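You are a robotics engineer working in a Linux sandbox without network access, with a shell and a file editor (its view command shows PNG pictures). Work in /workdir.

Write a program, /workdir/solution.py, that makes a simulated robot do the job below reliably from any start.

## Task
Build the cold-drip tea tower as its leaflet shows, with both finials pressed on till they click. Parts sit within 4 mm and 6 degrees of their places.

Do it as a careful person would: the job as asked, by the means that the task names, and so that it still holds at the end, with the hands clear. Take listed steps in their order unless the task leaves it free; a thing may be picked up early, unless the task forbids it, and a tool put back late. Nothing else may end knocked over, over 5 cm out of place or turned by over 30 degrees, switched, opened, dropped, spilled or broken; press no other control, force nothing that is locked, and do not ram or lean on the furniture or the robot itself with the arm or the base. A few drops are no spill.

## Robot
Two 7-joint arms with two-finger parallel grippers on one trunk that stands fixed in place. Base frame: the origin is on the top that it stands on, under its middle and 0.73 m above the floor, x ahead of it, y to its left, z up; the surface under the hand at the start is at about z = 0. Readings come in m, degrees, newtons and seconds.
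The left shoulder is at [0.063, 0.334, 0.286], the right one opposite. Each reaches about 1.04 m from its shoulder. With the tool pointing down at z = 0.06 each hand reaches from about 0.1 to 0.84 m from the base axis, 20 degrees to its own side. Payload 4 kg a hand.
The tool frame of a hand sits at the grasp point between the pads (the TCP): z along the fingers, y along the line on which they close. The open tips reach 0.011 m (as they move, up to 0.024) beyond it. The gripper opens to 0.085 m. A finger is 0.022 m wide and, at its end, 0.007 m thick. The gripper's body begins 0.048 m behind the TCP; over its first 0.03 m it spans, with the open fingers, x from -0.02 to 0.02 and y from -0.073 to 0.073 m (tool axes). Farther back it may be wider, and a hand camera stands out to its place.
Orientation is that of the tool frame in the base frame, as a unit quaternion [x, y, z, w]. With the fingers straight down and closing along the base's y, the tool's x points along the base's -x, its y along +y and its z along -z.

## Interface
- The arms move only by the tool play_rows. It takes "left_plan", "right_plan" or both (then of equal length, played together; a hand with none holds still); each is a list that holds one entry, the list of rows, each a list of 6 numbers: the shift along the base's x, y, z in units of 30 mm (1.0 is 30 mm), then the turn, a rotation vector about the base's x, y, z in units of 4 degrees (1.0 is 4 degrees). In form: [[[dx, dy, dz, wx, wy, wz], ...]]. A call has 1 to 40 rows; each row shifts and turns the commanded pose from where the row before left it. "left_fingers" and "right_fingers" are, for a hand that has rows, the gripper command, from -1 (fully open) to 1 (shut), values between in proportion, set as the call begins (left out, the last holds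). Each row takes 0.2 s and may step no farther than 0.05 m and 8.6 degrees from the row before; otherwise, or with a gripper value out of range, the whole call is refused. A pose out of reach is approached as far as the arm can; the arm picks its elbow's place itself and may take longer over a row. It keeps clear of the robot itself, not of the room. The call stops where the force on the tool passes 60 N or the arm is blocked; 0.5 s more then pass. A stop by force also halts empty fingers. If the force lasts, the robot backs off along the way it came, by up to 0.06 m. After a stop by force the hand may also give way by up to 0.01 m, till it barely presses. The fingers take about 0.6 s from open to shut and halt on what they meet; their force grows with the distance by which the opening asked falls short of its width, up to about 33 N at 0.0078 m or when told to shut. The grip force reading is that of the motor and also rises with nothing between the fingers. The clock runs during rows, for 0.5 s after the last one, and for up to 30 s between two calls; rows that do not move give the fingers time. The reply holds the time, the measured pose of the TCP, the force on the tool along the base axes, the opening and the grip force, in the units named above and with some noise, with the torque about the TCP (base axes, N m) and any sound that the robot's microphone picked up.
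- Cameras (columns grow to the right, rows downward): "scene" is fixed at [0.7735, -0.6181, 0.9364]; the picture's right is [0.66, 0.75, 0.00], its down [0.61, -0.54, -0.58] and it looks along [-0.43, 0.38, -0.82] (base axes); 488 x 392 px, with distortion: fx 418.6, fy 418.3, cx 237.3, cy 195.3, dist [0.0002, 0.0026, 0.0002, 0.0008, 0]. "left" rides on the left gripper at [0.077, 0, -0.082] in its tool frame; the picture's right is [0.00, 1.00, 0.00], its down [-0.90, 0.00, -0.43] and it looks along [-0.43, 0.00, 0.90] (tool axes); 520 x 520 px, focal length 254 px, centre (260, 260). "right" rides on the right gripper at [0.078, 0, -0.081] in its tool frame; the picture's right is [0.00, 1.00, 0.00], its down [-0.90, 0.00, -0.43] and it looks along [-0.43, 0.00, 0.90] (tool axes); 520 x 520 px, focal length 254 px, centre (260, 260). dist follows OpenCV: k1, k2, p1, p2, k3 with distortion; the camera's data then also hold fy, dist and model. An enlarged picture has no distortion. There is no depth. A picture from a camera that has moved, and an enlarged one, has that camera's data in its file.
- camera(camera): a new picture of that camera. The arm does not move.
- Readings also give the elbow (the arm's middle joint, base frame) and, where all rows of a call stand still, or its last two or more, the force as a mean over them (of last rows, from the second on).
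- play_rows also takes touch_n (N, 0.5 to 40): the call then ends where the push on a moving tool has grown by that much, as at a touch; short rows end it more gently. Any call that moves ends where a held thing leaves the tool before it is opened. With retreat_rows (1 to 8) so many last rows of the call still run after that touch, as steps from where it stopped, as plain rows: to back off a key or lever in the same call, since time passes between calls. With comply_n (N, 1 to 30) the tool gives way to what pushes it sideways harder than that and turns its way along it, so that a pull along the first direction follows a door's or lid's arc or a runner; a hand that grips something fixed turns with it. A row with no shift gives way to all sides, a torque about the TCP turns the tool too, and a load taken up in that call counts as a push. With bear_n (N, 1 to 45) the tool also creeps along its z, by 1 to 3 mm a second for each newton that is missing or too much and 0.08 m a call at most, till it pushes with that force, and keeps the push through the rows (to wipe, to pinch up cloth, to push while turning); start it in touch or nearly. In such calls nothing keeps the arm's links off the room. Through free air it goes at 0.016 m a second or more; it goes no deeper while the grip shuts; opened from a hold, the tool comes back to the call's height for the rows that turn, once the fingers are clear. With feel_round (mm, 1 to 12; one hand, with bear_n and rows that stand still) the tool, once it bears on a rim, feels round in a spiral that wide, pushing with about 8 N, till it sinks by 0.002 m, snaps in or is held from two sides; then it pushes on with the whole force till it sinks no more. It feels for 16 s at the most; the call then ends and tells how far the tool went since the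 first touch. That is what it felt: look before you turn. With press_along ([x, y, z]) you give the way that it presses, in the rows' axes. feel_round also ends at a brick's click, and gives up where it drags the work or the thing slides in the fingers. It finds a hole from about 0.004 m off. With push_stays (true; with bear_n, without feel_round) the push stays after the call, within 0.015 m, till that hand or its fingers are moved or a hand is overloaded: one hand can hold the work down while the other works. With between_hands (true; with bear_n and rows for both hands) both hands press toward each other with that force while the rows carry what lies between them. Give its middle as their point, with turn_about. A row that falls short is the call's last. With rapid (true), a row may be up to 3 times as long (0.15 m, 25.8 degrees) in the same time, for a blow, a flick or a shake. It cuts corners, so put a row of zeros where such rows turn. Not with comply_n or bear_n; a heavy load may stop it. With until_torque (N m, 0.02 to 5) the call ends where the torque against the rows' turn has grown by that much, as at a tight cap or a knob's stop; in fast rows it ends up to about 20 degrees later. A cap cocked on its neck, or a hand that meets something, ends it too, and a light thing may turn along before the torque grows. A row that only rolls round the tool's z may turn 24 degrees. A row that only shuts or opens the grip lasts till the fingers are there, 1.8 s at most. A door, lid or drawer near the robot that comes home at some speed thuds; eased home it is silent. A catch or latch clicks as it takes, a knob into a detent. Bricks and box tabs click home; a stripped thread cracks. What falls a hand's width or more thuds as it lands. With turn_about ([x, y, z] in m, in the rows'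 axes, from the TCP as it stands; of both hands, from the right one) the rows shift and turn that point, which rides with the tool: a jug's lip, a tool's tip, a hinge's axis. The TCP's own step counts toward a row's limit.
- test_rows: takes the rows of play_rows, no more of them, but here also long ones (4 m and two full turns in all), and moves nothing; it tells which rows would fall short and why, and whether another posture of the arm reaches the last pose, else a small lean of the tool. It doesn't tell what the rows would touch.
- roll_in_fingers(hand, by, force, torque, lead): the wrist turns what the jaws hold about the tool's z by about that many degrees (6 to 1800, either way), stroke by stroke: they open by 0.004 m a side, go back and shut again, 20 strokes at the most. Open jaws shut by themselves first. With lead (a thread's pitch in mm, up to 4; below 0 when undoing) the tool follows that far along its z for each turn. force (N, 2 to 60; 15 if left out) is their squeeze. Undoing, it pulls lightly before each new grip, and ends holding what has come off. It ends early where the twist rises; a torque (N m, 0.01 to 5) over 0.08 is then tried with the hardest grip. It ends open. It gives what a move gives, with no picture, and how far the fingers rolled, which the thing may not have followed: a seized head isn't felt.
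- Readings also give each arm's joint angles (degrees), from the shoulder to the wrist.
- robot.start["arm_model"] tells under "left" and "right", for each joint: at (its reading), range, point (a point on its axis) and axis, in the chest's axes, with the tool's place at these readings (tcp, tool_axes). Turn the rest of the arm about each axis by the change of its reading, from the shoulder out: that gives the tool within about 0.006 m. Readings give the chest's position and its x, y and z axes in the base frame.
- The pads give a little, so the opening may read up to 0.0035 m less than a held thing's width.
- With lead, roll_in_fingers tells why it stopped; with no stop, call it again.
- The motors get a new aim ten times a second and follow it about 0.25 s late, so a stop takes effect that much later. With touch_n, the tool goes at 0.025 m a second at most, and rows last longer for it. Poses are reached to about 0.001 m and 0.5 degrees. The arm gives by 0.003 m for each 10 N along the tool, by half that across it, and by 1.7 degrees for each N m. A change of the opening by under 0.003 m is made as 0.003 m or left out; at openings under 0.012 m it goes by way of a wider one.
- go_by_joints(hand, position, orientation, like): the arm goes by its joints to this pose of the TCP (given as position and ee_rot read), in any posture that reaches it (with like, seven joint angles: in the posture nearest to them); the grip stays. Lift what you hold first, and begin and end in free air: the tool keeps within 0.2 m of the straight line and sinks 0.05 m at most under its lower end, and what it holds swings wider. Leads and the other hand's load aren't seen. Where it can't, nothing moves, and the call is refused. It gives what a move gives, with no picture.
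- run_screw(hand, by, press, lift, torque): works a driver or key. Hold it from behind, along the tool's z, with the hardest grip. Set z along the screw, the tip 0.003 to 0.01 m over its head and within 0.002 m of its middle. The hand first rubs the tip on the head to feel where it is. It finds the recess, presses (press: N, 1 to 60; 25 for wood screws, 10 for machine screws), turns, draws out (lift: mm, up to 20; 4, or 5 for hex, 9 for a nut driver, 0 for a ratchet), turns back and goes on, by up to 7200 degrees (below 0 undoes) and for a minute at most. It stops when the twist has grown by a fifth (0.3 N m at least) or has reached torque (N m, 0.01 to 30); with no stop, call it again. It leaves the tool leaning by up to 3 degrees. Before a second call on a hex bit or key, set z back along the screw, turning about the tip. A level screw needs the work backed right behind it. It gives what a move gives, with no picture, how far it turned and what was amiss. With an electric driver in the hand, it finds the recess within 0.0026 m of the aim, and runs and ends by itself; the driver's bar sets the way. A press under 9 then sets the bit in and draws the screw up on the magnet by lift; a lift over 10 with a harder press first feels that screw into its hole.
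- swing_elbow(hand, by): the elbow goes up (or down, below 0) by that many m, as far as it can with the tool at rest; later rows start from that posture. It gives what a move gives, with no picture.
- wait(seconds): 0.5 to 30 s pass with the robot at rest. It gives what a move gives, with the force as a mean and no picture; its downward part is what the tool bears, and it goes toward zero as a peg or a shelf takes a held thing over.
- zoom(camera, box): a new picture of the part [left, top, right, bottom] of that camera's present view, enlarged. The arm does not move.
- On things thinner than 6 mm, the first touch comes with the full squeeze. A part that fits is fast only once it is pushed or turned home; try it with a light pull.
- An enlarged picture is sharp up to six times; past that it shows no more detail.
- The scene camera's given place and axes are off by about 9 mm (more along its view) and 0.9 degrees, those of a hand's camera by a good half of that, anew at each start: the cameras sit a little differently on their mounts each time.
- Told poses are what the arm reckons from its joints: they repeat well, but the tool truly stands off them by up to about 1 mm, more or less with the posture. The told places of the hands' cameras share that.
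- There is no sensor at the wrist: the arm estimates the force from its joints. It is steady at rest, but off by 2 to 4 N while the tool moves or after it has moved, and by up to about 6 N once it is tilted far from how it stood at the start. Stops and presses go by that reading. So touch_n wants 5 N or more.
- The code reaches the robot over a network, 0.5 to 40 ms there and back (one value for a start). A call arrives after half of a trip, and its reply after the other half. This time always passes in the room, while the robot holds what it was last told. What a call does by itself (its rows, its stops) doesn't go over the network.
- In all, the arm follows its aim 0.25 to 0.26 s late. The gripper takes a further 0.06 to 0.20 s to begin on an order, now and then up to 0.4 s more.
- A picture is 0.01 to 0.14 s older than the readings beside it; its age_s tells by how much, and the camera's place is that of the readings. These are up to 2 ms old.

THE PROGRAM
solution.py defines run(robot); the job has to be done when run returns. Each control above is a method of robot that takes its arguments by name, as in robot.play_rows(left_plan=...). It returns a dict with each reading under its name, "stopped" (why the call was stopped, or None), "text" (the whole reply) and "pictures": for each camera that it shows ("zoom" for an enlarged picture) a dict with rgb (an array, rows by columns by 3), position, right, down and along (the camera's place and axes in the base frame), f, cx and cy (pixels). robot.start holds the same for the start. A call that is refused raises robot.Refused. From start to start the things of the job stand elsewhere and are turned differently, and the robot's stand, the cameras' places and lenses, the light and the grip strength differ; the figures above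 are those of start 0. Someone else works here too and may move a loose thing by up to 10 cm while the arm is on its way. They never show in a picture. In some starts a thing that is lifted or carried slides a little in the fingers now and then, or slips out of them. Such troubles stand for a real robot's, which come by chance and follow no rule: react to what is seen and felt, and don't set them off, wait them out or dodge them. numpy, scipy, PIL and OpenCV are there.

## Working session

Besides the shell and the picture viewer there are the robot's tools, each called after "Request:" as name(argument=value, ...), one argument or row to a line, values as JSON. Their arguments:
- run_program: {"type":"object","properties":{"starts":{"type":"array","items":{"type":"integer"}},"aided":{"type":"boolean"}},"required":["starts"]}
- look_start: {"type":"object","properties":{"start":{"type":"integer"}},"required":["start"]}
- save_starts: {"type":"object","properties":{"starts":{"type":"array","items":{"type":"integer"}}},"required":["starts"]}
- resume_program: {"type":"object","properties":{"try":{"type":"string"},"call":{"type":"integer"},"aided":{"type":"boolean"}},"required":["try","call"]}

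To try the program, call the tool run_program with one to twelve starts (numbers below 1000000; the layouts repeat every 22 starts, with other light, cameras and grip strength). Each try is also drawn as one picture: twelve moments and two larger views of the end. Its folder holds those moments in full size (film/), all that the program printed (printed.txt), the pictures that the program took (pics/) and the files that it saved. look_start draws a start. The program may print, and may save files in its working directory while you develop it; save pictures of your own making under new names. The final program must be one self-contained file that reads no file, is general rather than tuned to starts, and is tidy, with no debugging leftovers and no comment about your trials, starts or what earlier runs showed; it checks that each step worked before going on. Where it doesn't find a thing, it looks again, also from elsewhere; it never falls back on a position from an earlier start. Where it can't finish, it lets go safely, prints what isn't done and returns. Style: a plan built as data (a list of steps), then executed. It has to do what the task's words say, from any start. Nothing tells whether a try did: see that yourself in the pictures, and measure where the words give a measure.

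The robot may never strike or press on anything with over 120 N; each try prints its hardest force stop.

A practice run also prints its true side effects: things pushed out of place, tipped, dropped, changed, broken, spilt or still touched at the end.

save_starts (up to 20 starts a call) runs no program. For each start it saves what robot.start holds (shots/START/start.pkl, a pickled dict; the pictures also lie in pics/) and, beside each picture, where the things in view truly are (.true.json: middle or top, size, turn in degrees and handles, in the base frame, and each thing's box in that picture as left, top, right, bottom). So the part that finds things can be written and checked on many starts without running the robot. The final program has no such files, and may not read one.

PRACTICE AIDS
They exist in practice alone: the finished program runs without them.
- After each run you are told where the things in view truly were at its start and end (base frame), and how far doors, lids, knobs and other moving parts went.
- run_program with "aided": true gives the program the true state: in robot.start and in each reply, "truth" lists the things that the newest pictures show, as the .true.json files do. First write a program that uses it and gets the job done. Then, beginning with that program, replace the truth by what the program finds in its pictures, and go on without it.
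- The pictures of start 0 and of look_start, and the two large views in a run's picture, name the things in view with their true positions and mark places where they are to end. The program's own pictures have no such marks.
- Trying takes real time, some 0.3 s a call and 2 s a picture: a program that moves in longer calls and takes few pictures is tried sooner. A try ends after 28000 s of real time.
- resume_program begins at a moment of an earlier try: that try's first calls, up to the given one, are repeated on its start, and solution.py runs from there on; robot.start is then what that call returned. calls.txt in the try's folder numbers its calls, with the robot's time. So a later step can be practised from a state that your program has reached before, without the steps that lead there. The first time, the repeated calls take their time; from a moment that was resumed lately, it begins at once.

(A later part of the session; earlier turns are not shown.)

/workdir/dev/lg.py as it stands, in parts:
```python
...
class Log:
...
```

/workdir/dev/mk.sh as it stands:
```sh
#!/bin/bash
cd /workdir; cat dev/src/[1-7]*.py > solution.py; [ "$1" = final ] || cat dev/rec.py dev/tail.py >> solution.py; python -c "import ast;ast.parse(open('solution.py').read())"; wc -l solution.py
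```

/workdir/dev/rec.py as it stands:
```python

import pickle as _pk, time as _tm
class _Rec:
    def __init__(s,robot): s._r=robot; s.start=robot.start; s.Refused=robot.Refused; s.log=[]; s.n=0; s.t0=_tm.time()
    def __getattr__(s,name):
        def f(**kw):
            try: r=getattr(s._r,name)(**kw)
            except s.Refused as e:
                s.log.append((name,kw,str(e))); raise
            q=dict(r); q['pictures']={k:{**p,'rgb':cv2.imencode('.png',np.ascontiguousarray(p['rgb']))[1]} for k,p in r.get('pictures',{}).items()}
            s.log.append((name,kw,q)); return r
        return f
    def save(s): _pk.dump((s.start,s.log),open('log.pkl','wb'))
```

```bash
cd /workdir/dev; cat src/40_bench.py
```

```text
# ---------------------------------------------------------------- the bench and what stands on it

TABLE_DEPTH = 800
LOOSE_HEIGHT = 130                # nothing loose stands taller than this


def carpet(height):
    """A block over the whole table."""
    return Block(frame_at([0, 0, height - 500]), (3000, 3000, 500))


@dataclass
class Bench:
    """What is known of the table and of the things on it."""
    arms: list
    edge: np.ndarray = None       # on the table's front edge, x along it, y away from the wall
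    leaflet: Thing = None
    base: Thing = None
    holders: list = field(default_factory=list)
    loose: list = field(default_factory=list)
    built: dict = field(default_factory=dict)
    used_spots: list = field(default_factory=list)
    mistaken: list = field(default_factory=list)      # parts that were missed in their places during this step

    def fixtures(self):
        """The blocks of what stands fast on the table: the robot, the leaflet and other people's things."""
        blocks = MAST + [block for arm in self.arms for block in arm.pedestal]
        if self.leaflet:
            length, width, _ = LEAFLET.slab
            blocks.append(box(self.leaflet.frame, [0, 0, -14], (length + 6, width + 8, 20)))
            blocks.append(box(frame_at(self.leaflet.foot, self.leaflet.heading), [90, 0, -10], (35, width, 130)))
            blocks.append(box(self.edge, [-1070, -545, 30], (1000, 255, 50)))
        return blocks

    def wall(self):
        """The block of the wall behind the table, once that has been found."""
        return [] if self.edge is None else [box(self.edge, [0, -TABLE_DEPTH - 215, 500], (2000, 200, 1000))]

    def on_table(self, points, margin=0):
        """Whether each point is over the stretch of the table that belongs to the job."""
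        along, out, _ = np.moveaxis(within(self.edge, points), -1, 0)
        return (np.abs(along - 340) < 480 - margin) & (np.abs(out + TABLE_DEPTH / 2) < TABLE_DEPTH / 2 - margin)

    def floor(self):
        """A flat block for where the floor shows beyond the table's front edge."""
        return box(self.edge, [0, 1995, 0], (3000, 2000, 0))

    def tower(self):
        return [self.base, *self.built.values()]

    def things(self):
        return [thing for thing in [*self.tower(), *self.holders, *self.loose] if thing]

    def forget_setbacks(self):
        for record in [self.mistaken] + [arm.barred for arm in self.arms]:
            record.clear()

    def other(self, arm):
        return next(a for a in self.arms if a is not arm)

    def park_pose(self, arm):
        """Where an idle arm waits: the left one beside the table, the right one over the leaflet."""
        along = 0 if self.edge is None else heading_of(self.edge[:3, 0])
        return arm.from_polar([380, along + (65 if arm.name == "left" else 14), 430, 0, 0])

    def obstacles(self, arm, without=None, parked=True):
        """All that an arm has to keep clear of, but for the table top."""
        other = self.other(arm)
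        return (self.fixtures() + self.wall() + other.blocks(self.park_pose(other) if parked else other.pose)
                + [block for thing in self.things() if thing is not without for block in thing.blocks()])

    def supports(self, step):
        """The parts that take the part of a step, by the x of their places."""
        if step.on is BASE:
            return {0: self.base}
        return {done.x: thing for done, thing in self.built.items() if done.kind is step.on and step.x in (0, done.x)}

    def seat(self, step):
        """Where the part of a step has to go, as the parts under it stand."""
        supports = self.supports(step)
        feet = np.array([thing.foot + self.base.frame[:3, 0] * (step.x - x) for x, thing in supports.items()])
        heading = self.base.heading
        if len(supports) == 2:
            heading = heading_of(supports[PEG_X].foot - supports[-PEG_X].foot)
        return frame_at([*feet.mean(0)[:2], self.base.foot[2] + step.z], heading)


# ---------------------------------------------------------------- choosing grasps and paths

HIGHEST = 520                     # that a hand travels
TILTS = (0, -15, 15, -30, 30, -42)
STEEP_TILTS = (22, 38, 44, -50, -58)
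# Grasps for a part in a corner: the tilt, and how far from the middle of the pads it is pinched.
EDGE_PINCHES = ((0, -6), (0, 6), (10, -6), (-10, 6), (20, -3), (-20, 3))
SHELF_PINCHES = tuple(itertools.product((0, -15, 15), (-62, -45, -25, 25, 45, 62)))


def ready_opening(kind):
    """How far the fingers open to reach round a part and to let go of it."""
    return min(FULL_OPENING, kind.width + 18)


def slide_room(kind):
    """How far an upright part can slide down before it leaves the fingers."""
    return kind.height - kind.grip_low


def lift_height(thing):
    """How far over its grasp the hand is clear of a part, and the part of its holder."""
    if thing.lying:
        return 50
    return max(slide_room(thing.kind) + 22, 60)


def resting(thing):
    """The frame in which a part that is let go comes to rest: the nearest of its stances."""
    lean, z = min(thing.kind.stances, key=lambda stance: abs(stance[0] - thing.lean) + abs(stance[1] - thing.foot[2]))
    return frame_at([*thing.foot[:2], z], heading_of(thing.axis) if lean else thing.heading, lean)


def grasps(thing, cornered):
    """The hand poses that take hold of a part, and costs for how far they are from its plainest grasp."""
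    kind, tip = thing.kind, finger_tip(thing.kind.width)
    turns = (0, 180) if kind.slab or thing.lying else range(0, 360, 15)
    if kind is FINIAL and thing.lying:          # it can also be gripped askew, or by its ends
        turns = range(0, 360, 10) if cornered else (*turns, -20, 20, 160, 200, 90, 270)
    pinches = [(tilt, np.clip(tilt / 7.5, -4, 4)) for tilt in (TILTS if thing.upright else TILTS + STEEP_TILTS)]
    if cornered:
        pinches = SHELF_PINCHES if kind.slab else EDGE_PINCHES
    lower_down = (0, 26, 52) if thing.lying and kind in COLUMNS else (0,)
    poses, costs = [], []
    for turn, (tilt, aside), down in itertools.product(turns, pinches, lower_down):
        cosine, sine = np.cos(np.radians(tilt)), np.sin(np.radians(tilt))
        side_drop, askew = 11 * abs(sine) - aside * sine, abs(level(thing.heading + turn + 90) @ thing.axis)
        if thing.upright:
            depth = 6
            point = thing.foot + thing.axis * (kind.grip_low + depth * cosine + side_drop)
            point[2] -= askew * kind.girth * bool(kind.slab)        # down to the lower one of its edges
            costs.append((tilt / 20) ** 2 + (aside / 50) ** 2 + 10 * askew)
        else:
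            point = thing.foot + thing.axis * (kind.pinched_at(askew > 0.4) - down)
            depth = min((min(point[2], kind.width / 2) - (4 if thing.tumbled else 2) - side_drop) / cosine, 15)
            costs.append((tilt / 50) ** 2 + askew + down / 10 + 4 * (0.4 < askew < 0.9))
        poses.append(pose_with([aside, 0, tip - depth], point, thing.heading + turn, tilt))
    return np.array(poses), np.array(costs)


def upright_tilt(grip):
    """The hand's tilt at which a part, held so, stands upright."""
    return np.degrees(np.arctan2(-grip[0, 2], -grip[2, 2]))


def placements(kind, grip, seat):
    """The hand poses that put a part, held so, upright on a seat."""
    headings = heading_of(seat[:3, 0]) + np.arange(0, 360, 180 if kind.slab else 15)
    return np.array([pose_with(grip[:3, 3], seat[:3, 3], heading, upright_tilt(grip)) for heading in headings])


def awkwardness(arm, poses, opening, rise, blocks):
    """A cost for working at each pose and up to a height over it; infinite where that can't be done."""
    column = np.stack([raised(poses, height) for height in np.linspace(0, rise, 4)], 1)
    room, hand = arm.joint_room(column).min(1), hand_spheres(opening)
    for barred in arm.barred:
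        apart = np.column_stack([(poses - barred)[:, :2], wrap(poses - barred)[:, 3:]])
        room[(np.abs(apart) < (25, 25, 20, 8)).all(1)] = 0
    cost = np.full(len(poses), np.inf)
    able = np.flatnonzero(room > 0)
    if len(able):
        spread = column[able].reshape(-1, 5)
        gap = np.minimum(hand_gap(spread, hand, blocks), arm.link_gap(spread, blocks)).reshape(len(able), -1).min(1)
        gap = np.minimum(gap, hand_gap(poses[able], hand, [carpet(0)]) + 8)
        _, lift, _, _, bend, twist = arm.posture(poses[able])[0].T
        cost[able] = np.where(gap < 2.5, np.inf, 20 / np.clip(gap, 2.5, 30) + 8 / (np.minimum(room[able], 30) + 2)
                              + (twist / 130) ** 2 + (np.minimum(lift - 10, 0) / 20) ** 2
                              + (np.minimum(bend - 50, 0) / 15) ** 2)
    return cost


def placement_costs(bench, arm, thing, grip, seat):
    poses = placements(thing.kind, grip, seat)
    if abs(poses[0, 4]) > 92:
        return poses, np.full(len(poses), np.inf)
    rise = max(thing.kind.plunge + 35, lift_height(Thing(thing.kind, seat)) - 10)
    costs = awkwardness(arm, poses, ready_opening(thing.kind), rise, bench.obstacles(arm, thing))
    return poses, costs + (poses[:, 4] / 60) ** 2


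def holds(bench, thing, cornered=False):
    """The holds (cost, arm, grasp) that can be taken on a part, the best first."""
    found, (poses, oddness) = [], grasps(thing, cornered)
    for arm in bench.arms:
        costs = awkwardness(arm, poses, ready_opening(thing.kind), lift_height(thing), bench.obstacles(arm, thing))
        found += [(cost, arm, pose) for cost, pose in zip(costs + oddness, poses) if np.isfinite(cost)]
    return sorted(found, key=lambda hold: hold[0])


def turning_holds(bench, thing, lean):
    """The holds (cost, arm, grasp, the hand's tilt) by which a part can be put on the table with this lean."""
    found = []
    for cost, arm, grasp in holds(bench, thing) or holds(bench, thing, cornered=True):
        grip, as_it_is = grip_of(grasp, thing), abs(thing.lean - lean) < 10
        tilt = grasp[4] if as_it_is else min(wrap(upright_tilt(grip) + np.array([lean, -lean])), key=abs)
        if abs(tilt) < 68 and (as_it_is or abs(grip[1, 2]) < 0.05):
            found.append((cost + (tilt / 40) ** 2, arm, grasp, tilt))
    return sorted(found, key=lambda hold: hold[0])


def best_way(bench, things, seat):
    """The best way (cost, thing, arm, grasp) to take one of these parts and put it on a seat, or None."""
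    found, onward = [], {}
    for thing in things:
        for cost, arm, grasp in holds(bench, thing) if thing.grips_true else []:
            grip = grip_of(grasp, thing)
            key = thing, arm, round(upright_tilt(grip)), round(np.linalg.norm(grip[:3, 3]) / 10)
            if key not in onward:
                onward[key] = placement_costs(bench, arm, thing, grip, seat)[1].min()
            if np.isfinite(onward[key]):
                found.append((cost + onward[key], thing, arm, grasp))
    return min(found, key=lambda way: way[0], default=None)


def free_spots(bench, thing, few, used):
    """The few best spots (cost, point) to put a part down on: roomy ones, near, and away from those already used."""
    cells = GRID[::10, ::10]
    spots = np.vstack([thing.middle * [1, 1, 0], cells[bench.on_table(cells, 70) & (cells[..., 0] > 60)]])
    blocks = bench.fixtures() + [block for other in bench.things() if other is not thing for block in other.blocks()]
    room = np.min([block.distance(spots + UP * 20) for block in blocks], axis=0)
    costs = np.maximum(100 + thing.kind.radius - room, 0) / 40 + np.linalg.norm(spots - thing.middle, axis=1) / 150
    costs += 4 * sum(np.linalg.norm(spots - spot, axis=1) < 70 for spot in used)
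    return [(costs[i], spots[i]) for i in np.argsort(costs) if room[i] > 25 + thing.kind.girth][:few]


def crowding(held, poses, blocks):
    """A cost for putting a part, held so, down at each pose: infinite where it would come near to something."""
    return np.where(hand_gap(poses, np.pad(held.points, ((0, 0), (0, 1))), blocks) > 10, 0, np.inf)


def shifts(bench, thing, stance, few):
    """Ways (cost, arm, grasp, hand pose) to put a part on one of a few spots in a stance; the best first."""
    found, spots = {}, free_spots(bench, thing, few, bench.used_spots if stance[0] else [])
    height = Thing(thing.kind, frame_at(UP * stance[1], 0, stance[0])).middle[2]
    places = list(itertools.product(range(len(spots)), range(0, 360, 30)))
    for cost, arm, grasp, tilt in turning_holds(bench, thing, stance[0])[:5] if spots else []:
        held = Thing(thing.kind, grip_of(grasp, thing))
        turned = -heading_of(tool_axes(np.array([0, 0, 0, 0, tilt])) @ held.axis) if stance[0] else 0
        poses = np.array([pose_with(held.middle, spots[i][1] + UP * height, turn + turned, tilt) for i, turn in places])
        blocks = bench.obstacles(arm, thing)
        costs = cost + awkwardness(arm, poses, ready_opening(thing.kind), 60, blocks) + crowding(held, poses, blocks)
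        for (i, turn), total, pose in zip(places, costs, poses):
            outcome = i, turn if stance[0] else 0
            if total + spots[i][0] < found.get(outcome, [np.inf])[0]:
                found[outcome] = total + spots[i][0], arm, grasp, pose
    return sorted(found.values(), key=lambda way: way[0])


def way_back(bench, arm):
    """The pose that puts a held part back in its place off the tower, or else likewise on a free spot."""
    held, thing = Thing(arm.held.kind, arm.grip), Thing(arm.held.kind, tool_frame(arm.source) @ arm.grip)
    spots, height = free_spots(bench, thing, 12, [thing.middle * [1, 1, 0]]), np.ptp(thing.points[:, 2]) / 2
    places = list(itertools.product(spots, range(0, 360, 30)))
    poses = np.array([arm.source] + [pose_with(held.middle, spot + UP * height, turn, arm.source[4])
                                     for (_, spot), turn in places])
    costs = awkwardness(arm, poses, ready_opening(thing.kind), 60, bench.obstacles(arm))
    costs[0] += -20 if np.linalg.norm((thing.middle - bench.base.foot)[:2]) > PEG_X + 8 else np.inf
    costs[1:] += crowding(held, poses[1:], bench.obstacles(arm)) + [cost for (cost, _), _ in places]
    return poses[costs.argmin()]


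def best_shift(bench, thing, seat, last=False):
    """The best way (cost, thing, arm, grasp, hand pose) to put a part down so that it can be seated, or None.

    A part is stood up; if that is hard where it lies, it is first laid down another way, unless this is the last go.
    """
    start = thing.frame

    def followed_up(ways):
        for cost, arm, grasp, pose in ways:
            thing.frame = resting(Thing(thing.kind, tool_frame(pose) @ grip_of(grasp, thing)))
            onward = best_way(bench, [thing], seat) or thing.lying and best_shift(bench, thing, seat, True)
            thing.frame = start
            if onward:
                yield cost + onward[0], thing, arm, grasp, pose

    found = []
    for stance in sorted(thing.kind.stances):
        lays = 80 < stance[0] < 180 and not (last or thing.upright or any(way[0] < 15 for way in found))
        if stance == (0, 0) or lays:
            ways = shifts(bench, thing, stance, 2 if last else 30)
            found += itertools.islice(followed_up(ways[:80]), 1 if last else 8)
    return min(found, key=lambda way: way[0], default=None)


def way_aside(bench, thing):
    """The best way (cost, neighbour, arm, grasp, hand pose) to move a loose neighbour away from a part, or None."""
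    gaps = {other: other.gap_to(thing) for other in bench.loose if other is not thing and other.points[:, 2].min() < 3}
    for other in sorted(gaps, key=gaps.get):
        stance = min(other.kind.stances, key=lambda stance: (abs(stance[0] - other.lean), stance[1]))
        for cost, *way in shifts(bench, other, stance, 30) if gaps[other] < 60 else []:
            return cost, other, *way
    return None


def handles(thing):
    """The hand poses by which a shelf can be dragged by its hole or a needle by its stem, and the opening for them."""
    if thing.kind is SHELF and thing.upright:
        return np.array([pose_with(UP * finger_tip(0), thing.foot + UP * (3 + abs(tilt) / 6), heading, tilt)
                         for heading in range(0, 360, 30) for tilt in (0, -15, 15)]), 0
    points = placed(thing.frame, [UP * 12, UP * 40]) if thing.kind is NEEDLE and thing.lying else []
    return np.array([pose_with(UP * (finger_tip(0) - min(point[2] - 1, 5)), point, thing.heading + turn, tilt)
                     for point in points for turn in (0, 180) for tilt in TILTS]), 24


def way_out(bench, thing):
    """The best way (arm, hand pose, opening, shift) to drag a part to where it can be picked up, or None."""
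    (poses, opening), found = handles(thing), []
    for arm in bench.arms if len(poses) else []:
        blocks = bench.obstacles(arm, thing)
        at_first = awkwardness(arm, poses, opening, 60, blocks)
        for heading, length in itertools.product(range(0, 360, 15), (40, 80, 130)):
            shift = level(heading) * length
            path = thing.points + np.linspace(0, shift, 9)[:, None]
            gaps = np.array([block.distance(path).min(1) for block in blocks])
            if (gaps > np.minimum(gaps[:, :1], 0) - 4).all() and bench.on_table(path[-1], 30).all():
                costs = at_first + sum(awkwardness(arm, shifted(poses, shift * share), opening, 60, blocks)
                                       for share in (0.3, 0.6, 1)) / 3
                cost = costs.min() + max(40 - gaps[:, -1].min(), 0) / 3 + length / 100
                found += [(cost, arm, poses[costs.argmin()], shift)] * bool(np.isfinite(cost))
    start = thing.frame
    for _, arm, pose, shift in sorted(found, key=lambda way: way[0]):
        thing.frame = frame_at(shift) @ start
        within_reach = turning_holds(bench, thing, thing.lean)
        thing.frame = start
        if within_reach:
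            return arm, pose, opening, shift
    return None


def vantage(bench, arm, point, turn, tilt, distance, clear_of):
    """A pose, over a height and as near as can be to the wished one, from which the camera sees a point."""
    wishes = np.array(list(itertools.product(range(-100, 101, 25), range(-30, 31, 15), (0, 50, 100))))
    bearing = heading_of(point - arm.shoulder)
    poses = np.array([pose_with([60, 0, distance + back - 82], point, bearing + a, b) for a, b, back in wishes])
    costs = awkwardness(arm, poses, arm.opening, 0, bench.obstacles(arm) + [carpet(clear_of)])
    costs += (((wishes - [turn, tilt, 0]) / [25, 15, 60]) ** 2).sum(1) + np.where(poses[:, 0] > -20, 0, np.inf)
    if np.isinf(costs.min()):
        raise NoPath(f"the {arm.name} hand cannot look there")
    return poses[costs.argmin()]


def grown_ways(start, end, ceiling, clear, chance):
    """Chains of polar corners from start to end, found by growing two trees of clear legs towards each other."""
    scale = np.array([1, 8, 1, 2, 4])
    low = [200, min(start[1], end[1]) - 25, LOOSE_HEIGHT, -170, -50]
    high = [750, max(start[1], end[1]) + 25, ceiling, 170, 30]

    def nearest(tree, corner):
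        return min(tree, key=lambda branch: np.linalg.norm((branch[-1] - corner) * scale))

    def pruned(corners):
        """The corners without those that can be cut."""
        far = next(i for i in range(len(corners) - 1, 0, -1) if i == 1 or clear([corners[0], corners[i]]))
        return corners[:1] + (pruned(corners[far:]) if far < len(corners) - 1 else corners[-1:])

    trees = [[start]], [[end]]
    for side in (0, 1) * 250:
        aim = chance.uniform(low, high)
        branch = nearest(trees[side], aim)
        step = (aim - branch[-1]) * (chance.uniform(size=5) < 0.7)
        corner = branch[-1] + step * min(chance.uniform(60, 300) / (np.linalg.norm(step * scale) + 1), 1)
        if clear([branch[-1], corner]):
            trees[side].append(branch + [corner])
            other = nearest(trees[1 - side], corner)
            if clear([corner, other[-1]]):
                yield pruned((branch + [corner] + other[::-1])[::1 - 2 * side])


def route(arm, goal, hand, blocks):
    """Poses, a row apart, that lead the arm and its load clear of the blocks to a goal; None if there are none.

    Between its ends the way keeps above all that may stand loose on the table; a load, which may slip, is kept low.
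    Where the elbow would drift too far for the room at the goal, it ends early, in a place to put the elbow up.
    """
    start, end, ends = arm.polar(arm.pose), arm.polar(goal), np.array([arm.pose, goal])
    blocks, cruise = blocks + [carpet(0)], LOOSE_HEIGHT + 40 + (arm.held.kind.grip_low if arm.held else 0)
    elbow, end_gaps = arm.chain(arm.joints)[0][3], hand_gap(ends, hand, blocks)
    least_room = min(0, arm.joint_room(ends).min() - 1)
    least_link_gap = min(13, *arm.link_gap(ends, blocks), *arm.link_gap(ends[:1], blocks, elbow[None])) - 3

    def over(corner, z):
        """The corner, raised towards z as far as the arm can follow."""
        for height in np.arange(max(z, corner[2]), corner[2], -20):
            if arm.joint_room(arm.from_polar([*corner[:2], height, *corner[3:]])) > 0:
                return np.array([*corner[:2], height, *corner[3:]])
        return corner

    def free(poses, elbows=None):
        """Whether each pose has the wanted gap, or near the ends as much as they have."""
        away = np.linalg.norm(poses[:, None, :3] - ends[:, :3], axis=2)
        needed = np.minimum((end_gaps - 1.5 + 0.12 * np.maximum(away - 50, 0)).min(1), wanted)
        return (hand_gap(poses, hand, blocks) >= needed) & (arm.link_gap(poses, blocks, elbows) >= least_link_gap)

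    def clear(corners):
        poses = arm.sweep(corners)
        between = np.linalg.norm(poses[:, None, :2] - ends[:, :2], axis=2).min(1) > 70
        return ((poses[between, 2] > cruise - 1).all() and arm.joint_room(poses).min() >= least_room
                and free(poses).all())

    def followed(corners):
        """A cost for the rows that are left over or for a drifted elbow, and the rows to go through these corners."""
        rows = arm.sweep(corners)
        fine = np.vstack([np.linspace(a, b, 3, endpoint=False) for a, b in itertools.pairwise(rows)] + [rows[-1:]])
        joints, elbows = arm.follow(fine)
        passed = np.logical_and.accumulate(free(fine[:len(elbows)], elbows)).sum()
        drift = abs(joints[-1, 2]) if passed == len(fine) else np.inf
        if drift < arm.most_drift(joints[-1], goal, blocks):
            return 0, rows
        roomy, last = hand_gap(rows, hand, blocks) > 25, (passed - 1) // 3 - (passed < len(fine))
        for i in range(last, 2, -1):
            if roomy[i] and abs(joints[3 * i, 2]) > 8 and arm.can_unfold(joints[3 * i], rows[i], hand, blocks):
                return len(rows) - 1 - i, rows[:i + 1]
        if np.isinf(drift) and last > 2 and arm.can_swing(joints[3 * last], rows[last], blocks):
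            return 200 + len(rows) - last, rows[:last + 1]
        return 2 * drift, rows

    ceilings = [max(cruise, *ends[:, 2]) + 50] * bool(arm.held) + [HIGHEST]
    for seed, (wanted, ceiling) in enumerate(itertools.product((30, 14, 10), ceilings)):
        plain = [[start, end]] + [[start, over(start, z), over(end, z), end] for z in np.arange(cruise, ceiling, 40)]
        grown, ways = grown_ways(start, end, ceiling, clear, np.random.default_rng(seed)), []
        for cost, rows in map(followed, itertools.islice(filter(clear, itertools.chain(plain, grown)), 14)):
            if cost < 6:
                return rows
            ways += [(cost, rows)] * bool(cost < (np.inf if ceiling == HIGHEST else 24))
        if ways:
            return min(ways, key=lambda way: way[0])[1]
    return None
```

```bash
cd /workdir/dev; ls ../runs | tail -12; python - <<'E'
from lg import *
for run in ('046_start335','046_start349','046_start345'):
    L=Log(run)
    print(run,[(i,k.get('step') or k.get('name') or list(k)[:3]) for i,(m,k,r) in enumerate(L.log) if m=='mark'][-22:])
    print([(i,str(k)[:80]) for i,(m,k,r) in enumerate(L.log) if m=='setback'][-20:])
E
```

```text
045_start310
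045_start312
045_start314
045_start317
045_start321
045_start325
046_start331
046_start335
046_start338
046_start342
046_start345
046_start349
046_start335 [(1189, 'shift'), (1204, 'recover'), (1205, 'search'), (1258, 'seat'), (1259, 'shift'), (1274, 'recover'), (1275, 'search'), (1318, 'seat'), (1319, 'shift'), (1334, 'recover'), (1335, 'search'), (1378, 'seat'), (1379, 'shift'), (1394, 'recover'), (1395, 'search'), (1448, 'seat'), (1449, 'shift'), (1464, 'recover'), (1465, 'search'), (1657, 'seat'), (1658, 'shift'), (1674, 'stand_back')]
[(167, "{'text': 'the flask has slipped down in the fingers', 'where': ['seat', 'fetch',"), (272, "{'text': 'the walnut column is not where it was', 'where': ['seat', '<genexpr>',"), (478, "{'text': 'the shelf is not where it was', 'where': ['seat', '<genexpr>', 'offer'"), (620, "{'text': 'the brew glass is not where it was', 'where': ['seat', '<genexpr>', 'o"), (777, "{'text': 'the leaf basket is not where it was', 'where': ['seat', '<genexpr>', '"), (1071, "{'text': 'the shelf is not where it was', 'where': ['seat', '<genexpr>', 'offer'"), (1143, "{'text': 'the shelf cannot be reached', 'where': ['seat', 'fetch', 'shift']}"), (1203, "{'text': 'the shelf cannot be reached', 'where': ['seat', 'fetch', 'shift']}"), (1273, "{'text': 'the shelf cannot be reached', 'where': ['seat', 'fetch', 'shift']}"), (1333, "{'text': 'the shelf cannot be reached', 'where': ['seat', 'fetch', 'shift']}"), (1393, "{'text': 'the shelf cannot be reached', 'where': ['seat', 'fetch', 'shift']}"), (1463, "{'text': 'the shelf cannot be reached', 'where': ['seat', 'fetch', 'shift']}"), (1673, "{'text': 'the shelf cannot be reached', 'where': ['seat', 'fetch', 'shift']}")]
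046_start349 [(1396, 'recover'), (1397, 'search'), (1458, 'seat'), (1459, 'shift'), (1474, 'recover'), (1475, 'search'), (1536, 'seat'), (1537, 'shift'), (1552, 'recover'), (1553, 'search'), (1614, 'seat'), (1615, 'pick'), (1620, 'pick'), (1638, 'recover'), (1640, 'search'), (1701, 'seat'), (1702, 'shift'), (1717, 'recover'), (1718, 'search'), (1855, 'seat'), (1856, 'shift'), (1871, 'stand_back')]
[(177, "{'text': 'the flask is not where it was', 'where': ['seat', '<genexpr>', 'offer'"), (403, "{'text': 'the walnut column is not where it was', 'where': ['seat', '<genexpr>',"), (528, "{'text': 'the shelf is not where it was', 'where': ['seat', '<genexpr>', 'offer'"), (744, "{'text': 'the leaf basket is not where it was', 'where': ['seat', '<genexpr>', '"), (956, "{'text': 'the brass column is not where it was', 'where': ['seat', '<genexpr>', "), (1091, "{'text': 'the shelf is not where it was', 'where': ['seat', 'fetch', 'shift', '_"), (1317, "{'text': 'the shelf cannot be reached', 'where': ['seat', 'fetch', 'shift']}"), (1395, "{'text': 'the shelf cannot be reached', 'where': ['seat', 'fetch', 'shift']}"), (1473, "{'text': 'the shelf cannot be reached', 'where': ['seat', 'fetch', 'shift']}"), (1551, "{'text': 'the shelf cannot be reached', 'where': ['seat', 'fetch', 'shift']}"), (1637, "{'text': 'the shelf is not where it was', 'where': ['seat', 'fetch', '_pick', 'p"), (1716, "{'text': 'the shelf is not where it was', 'where': ['seat', 'fetch', 'shift', 'e"), (1870, "{'text': 'the shelf is not where it was', 'where': ['seat', 'fetch', 'shift', 'e")]
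046_start345 [(1959, 'pick'), (1971, 'shift'), (1995, 'recover'), (1996, 'search'), (2033, 'seat'), (2034, 'shift'), (2035, 'pick'), (2047, 'shift'), (2048, 'pick'), (2061, 'recover'), (2063, 'search'), (2112, 'seat'), (2113, 'shift'), (2125, 'recover'), (2126, 'search'), (2175, 'seat'), (2176, 'shift'), (2185, 'recover'), (2186, 'search'), (2244, 'seat'), (2245, 'shift'), (2263, 'stand_back')]
[(235, "{'text': 'the drip needle is not where it was', 'where': ['seat', 'fetch', '_pic"), (376, "{'text': 'the walnut column is not where it was', 'where': ['seat', '<genexpr>',"), (512, "{'text': 'the shelf is not where it was', 'where': ['seat', '<genexpr>', 'offer'"), (661, "{'text': 'the brew glass is not where it was', 'where': ['seat', '<genexpr>', 'o"), (855, "{'text': 'the brass column is not where it was', 'where': ['seat', '<genexpr>', "), (1210, "{'text': 'the finial is not where it was', 'where': ['seat', '<genexpr>', 'offer"), (1701, "{'text': 'the lid is not where it was', 'where': ['seat', '<genexpr>', 'offer', "), (1799, "{'text': 'the drip needle is not where it was', 'where': ['seat', '<genexpr>', '"), (1860, "{'text': 'the drip needle cannot be reached', 'where': ['seat', 'fetch', 'shift'"), (1913, "{'text': 'the drip needle cannot be reached', 'where': ['seat', 'fetch', 'shift'"), (1994, "{'text': 'the drip needle is not where it was', 'where': ['seat', 'fetch', 'shif"), (2060, "{'text': 'the drip needle is not where it was', 'where': ['seat', 'fetch', 'shif"), (2124, "{'text': 'the drip needle is not where it was', 'where': ['seat', 'fetch', 'shif"), (2184, "{'text': 'the drip needle is not where it was', 'where': ['seat', 'fetch', 'shif"), (2262, "{'text': 'the drip needle cannot be reached', 'where': ['seat', 'fetch', 'shift'")]
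```

```bash
cd /workdir/dev; python - <<'E'
from lg import *
L=Log('046_start335')
print([(i,k.get('step') or k.get('name')) for i,(m,k,r) in enumerate(L.log) if m=='mark' and 1060<i<1200])
E
python res.py 046_start335 1128; cat drop3_tail.py; grep -n "wait\|sabot" ../runs/046_start335/calls.txt | head
```

```text
[(1066, 'line_up'), (1072, 'recover'), (1073, 'search'), (1128, 'seat'), (1129, 'shift'), (1144, 'recover'), (1145, 'search'), (1188, 'seat'), (1189, 'shift')]
2370 solution.py
call 452 781.3

# ---- dev only: let parts fall on their way, at most once a step
ATTEMPTS = 8
_take0, _play0, _DROPPED, _CH = Arm.take, Rig.play, [], {}
_pick0 = Builder.pick
def _pick(self, arm, thing, grasp):
    ok = _pick0(self, arm, thing, grasp); n = len(self.bench.built); arm.drop_in = None
    rng = _CH.setdefault('rng', np.random.default_rng(int(abs(self.bench.base.foot[0]) * 1000)))
    if ok and n not in _DROPPED and rng.uniform() < (0.35 if thing.kind is FINIAL else 0.55):
        _DROPPED.append(n); arm.drop_in = int(rng.integers(1, 11))
    elif ok and thing.kind is not FINIAL: _DROPPED.append(n)
    return ok
Builder.pick = _pick
def _play(self, arm, poses, opening=None, **options):
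    k = getattr(arm, 'drop_in', None)
    if k is None or not arm.held or options:
        arm.drop_in = None
        return _play0(self, arm, poses, opening, **options)
    arm.drop_in = None; k = min(k, len(poses) - 3)
    if k < 1: return _play0(self, arm, poses, opening, **options)
    reply = _play0(self, arm, poses[:k], opening)
    if reply['stopped']: return reply
    print('dropped', arm.held.kind.name, arm.held.middle.round())
    _play0(self, arm, poses[k:k + 2], min(arm.opening + 8, 85))
    return _play0(self, arm, [arm.pose], 0) and self.call('wait', seconds=1)
Rig.play = _play
82:82 175.5 s wait
106:106 212.1 s wait
125:125 240.5 s wait
154:154 289.2 s wait
180:180 324.2 s wait
200:200 356.1 s wait
229:229 409.8 s wait
249:249 443.8 s wait
271:271 491.5 s wait
298:298 534.4 s wait
```

Request:
resume_program(
  try="046_start335",
  call=452,
  aided=true,
)

```text
start 335: the program ran to its end; ended at 1035 s after 117 calls; force stops 0; side effects: none; picture: runs/047_start335/film.png
truly, at the start (base frame, m): tower base middle [0.3, 0.143, 0.02], turned 178.0 degrees; drip flask middle [0.027, 0.101, 0.04], turned -12.0 degrees; walnut column middle [0.667, 0.26, 0.067], turned 163.0 degrees; brass column middle [0.647, 0.194, 0.059], turned 163.0 degrees; tower shelf middle [0.591, 0.095, 0.021], turned 169.0 degrees; walnut column middle [0.595, 0.282, 0.067], turned 163.0 degrees; brass column middle [0.575, 0.215, 0.059], turned 163.0 degrees; tower shelf middle [0.574, 0.007, 0.021], turned 169.0 degrees; short brew glass middle [0.065, -0.127, 0.032], turned 50.0 degrees; leaf basket middle [0.172, -0.053, 0.024], turned 57.0 degrees; tall water glass middle [0.262, -0.011, 0.044], turned -169.0 degrees; tank lid middle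 [-0.055, 0.201, 0.009], turned 118.0 degrees; drip needle middle [0.523, 0.268, 0.071], turned 163.0 degrees; tower finial middle [0.17, 0.247, 0.011], turned 26.0 degrees; tower finial middle [0.31, 0.266, 0.011], turned -82.0 degrees; leaflet middle [0.535, -0.206, 0.133], turned -170.0 degrees
truly, at the end (base frame, m): tower base middle [0.3, 0.143, 0.02], turned 178.0 degrees; drip flask middle [0.3, 0.143, 0.056], turned -6.0 degrees; walnut column middle [0.24, 0.145, 0.083], turned 87.0 degrees; brass column middle [0.36, 0.141, 0.18], turned 176.0 degrees; tower shelf middle [0.301, 0.143, 0.122], turned 178.0 degrees; walnut column middle [0.36, 0.141, 0.083], turned 150.0 degrees; brass column middle [0.24, 0.145, 0.18], turned 176.0 degrees; tower shelf middle [0.301, 0.143, 0.217], turned 178.0 degrees; short brew glass middle [0.3, 0.143, 0.145], turned 90.0 degrees; leaf basket middle [0.3, 0.144, 0.163], turned -122.0 degrees; tall water glass middle [0.201, -0.081, 0.044], turned -139.0 degrees; tank lid middle [-0.055, 0.201, 0.009], turned 118.0 degrees; drip needle middle [0.523, 0.268, 0.071], turned 163.0 degrees; tower finial middle [0.17, 0.247, 0.011], turned 26.0 degrees; tower finial middle [0.36, 0.141, 0.238], turned -103.0 degrees; leaflet middle [0.535, -0.206, 0.133], turned -170.0 degrees
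panel 6: seat the shelf: the shelf had to be dragged into the open
panel 6: seat the shelf: the shelf had to be dragged into the open
left []
t 1034.8 real 319
```

```bash
cd /workdir/dev; ./mk.sh; tail -30 ../solution.py
```

```text
2370 solution.py
        b=[t.frame.copy() for t in things]; q=f0(views,things,freedoms,blocks)
        fr=sys._getframe(1)
        while fr.f_code.co_name in('fit_any_way','fit_loose','fit_resting','fit_best','fit_tower','<listcomp>'): fr=fr.f_back
        who=fr.f_code.co_name
        if who!='find': _R.log.append(('fit',dict(who=who,q=q,kinds=[t.kind.name for t in things],before=b,after=[t.frame.copy() for t in things],freedoms=np.array(freedoms,float),views=[v.n for v in views],blocks=[(x.frame,x.half,x.round) for x in blocks]),None))
        return q
import sys,traceback
def run(robot):
    global _R
    _R=_Rec(robot); _wrap_fit()
    p0=Rig.picture
    def picture(s,arm,around=None,margin=0):
        v=p0(s,arm,around,margin); v.n=len(_R.log)-1
        _R.log.append(('view',dict(n=v.n,mount=arm.mount.copy(),datum=arm.datum.copy(),camera=arm.camera.copy(),held=arm.held and (arm.held.kind.name,arm.held.frame.copy())),None)); return v
    Rig.picture=picture
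    def mark(name):
        m=getattr(Builder,name)
        def w(s,*a,**k):
            b=s.bench
            _R.log.append(('mark',dict(name=name,arg=str(a[0]) if a and isinstance(a[0],(Step,Exception)) else '',things=[(t.kind.name,t.frame.copy()) for t in b.things()],nbuilt=len(b.built),held=[(x.name,x.held.kind.name,x.held.frame.copy()) for x in b.arms if x.held],edge=b.edge,leaflet=b.leaflet and b.leaflet.frame,mounts={x.name:x.mount.copy() for x in b.arms}),None))
            try: return m(s,*a,**k)
            except Setback as e:
                if name in('seat','press','get_ready','recover'): _R.log.append(('setback',dict(text=str(e),where=[f'{f.name}' for f in traceback.extract_tb(e.__traceback__) if f.name!='w']),None))
                raise
        setattr(Builder,name,w)
    for n in ('get_ready','seat','press','recover','pick','line_up','let_go','shift','search','put_down','find_tower','stand_back','lower'):
        if hasattr(Builder,n): mark(n)
    try: _run(_R)
    finally:
        _R.save(); print('t',[r['time'] for _,_,r in _R.log if isinstance(r,dict) and 'time' in r][-1],'real',round(_tm.time()-_R.t0))
```

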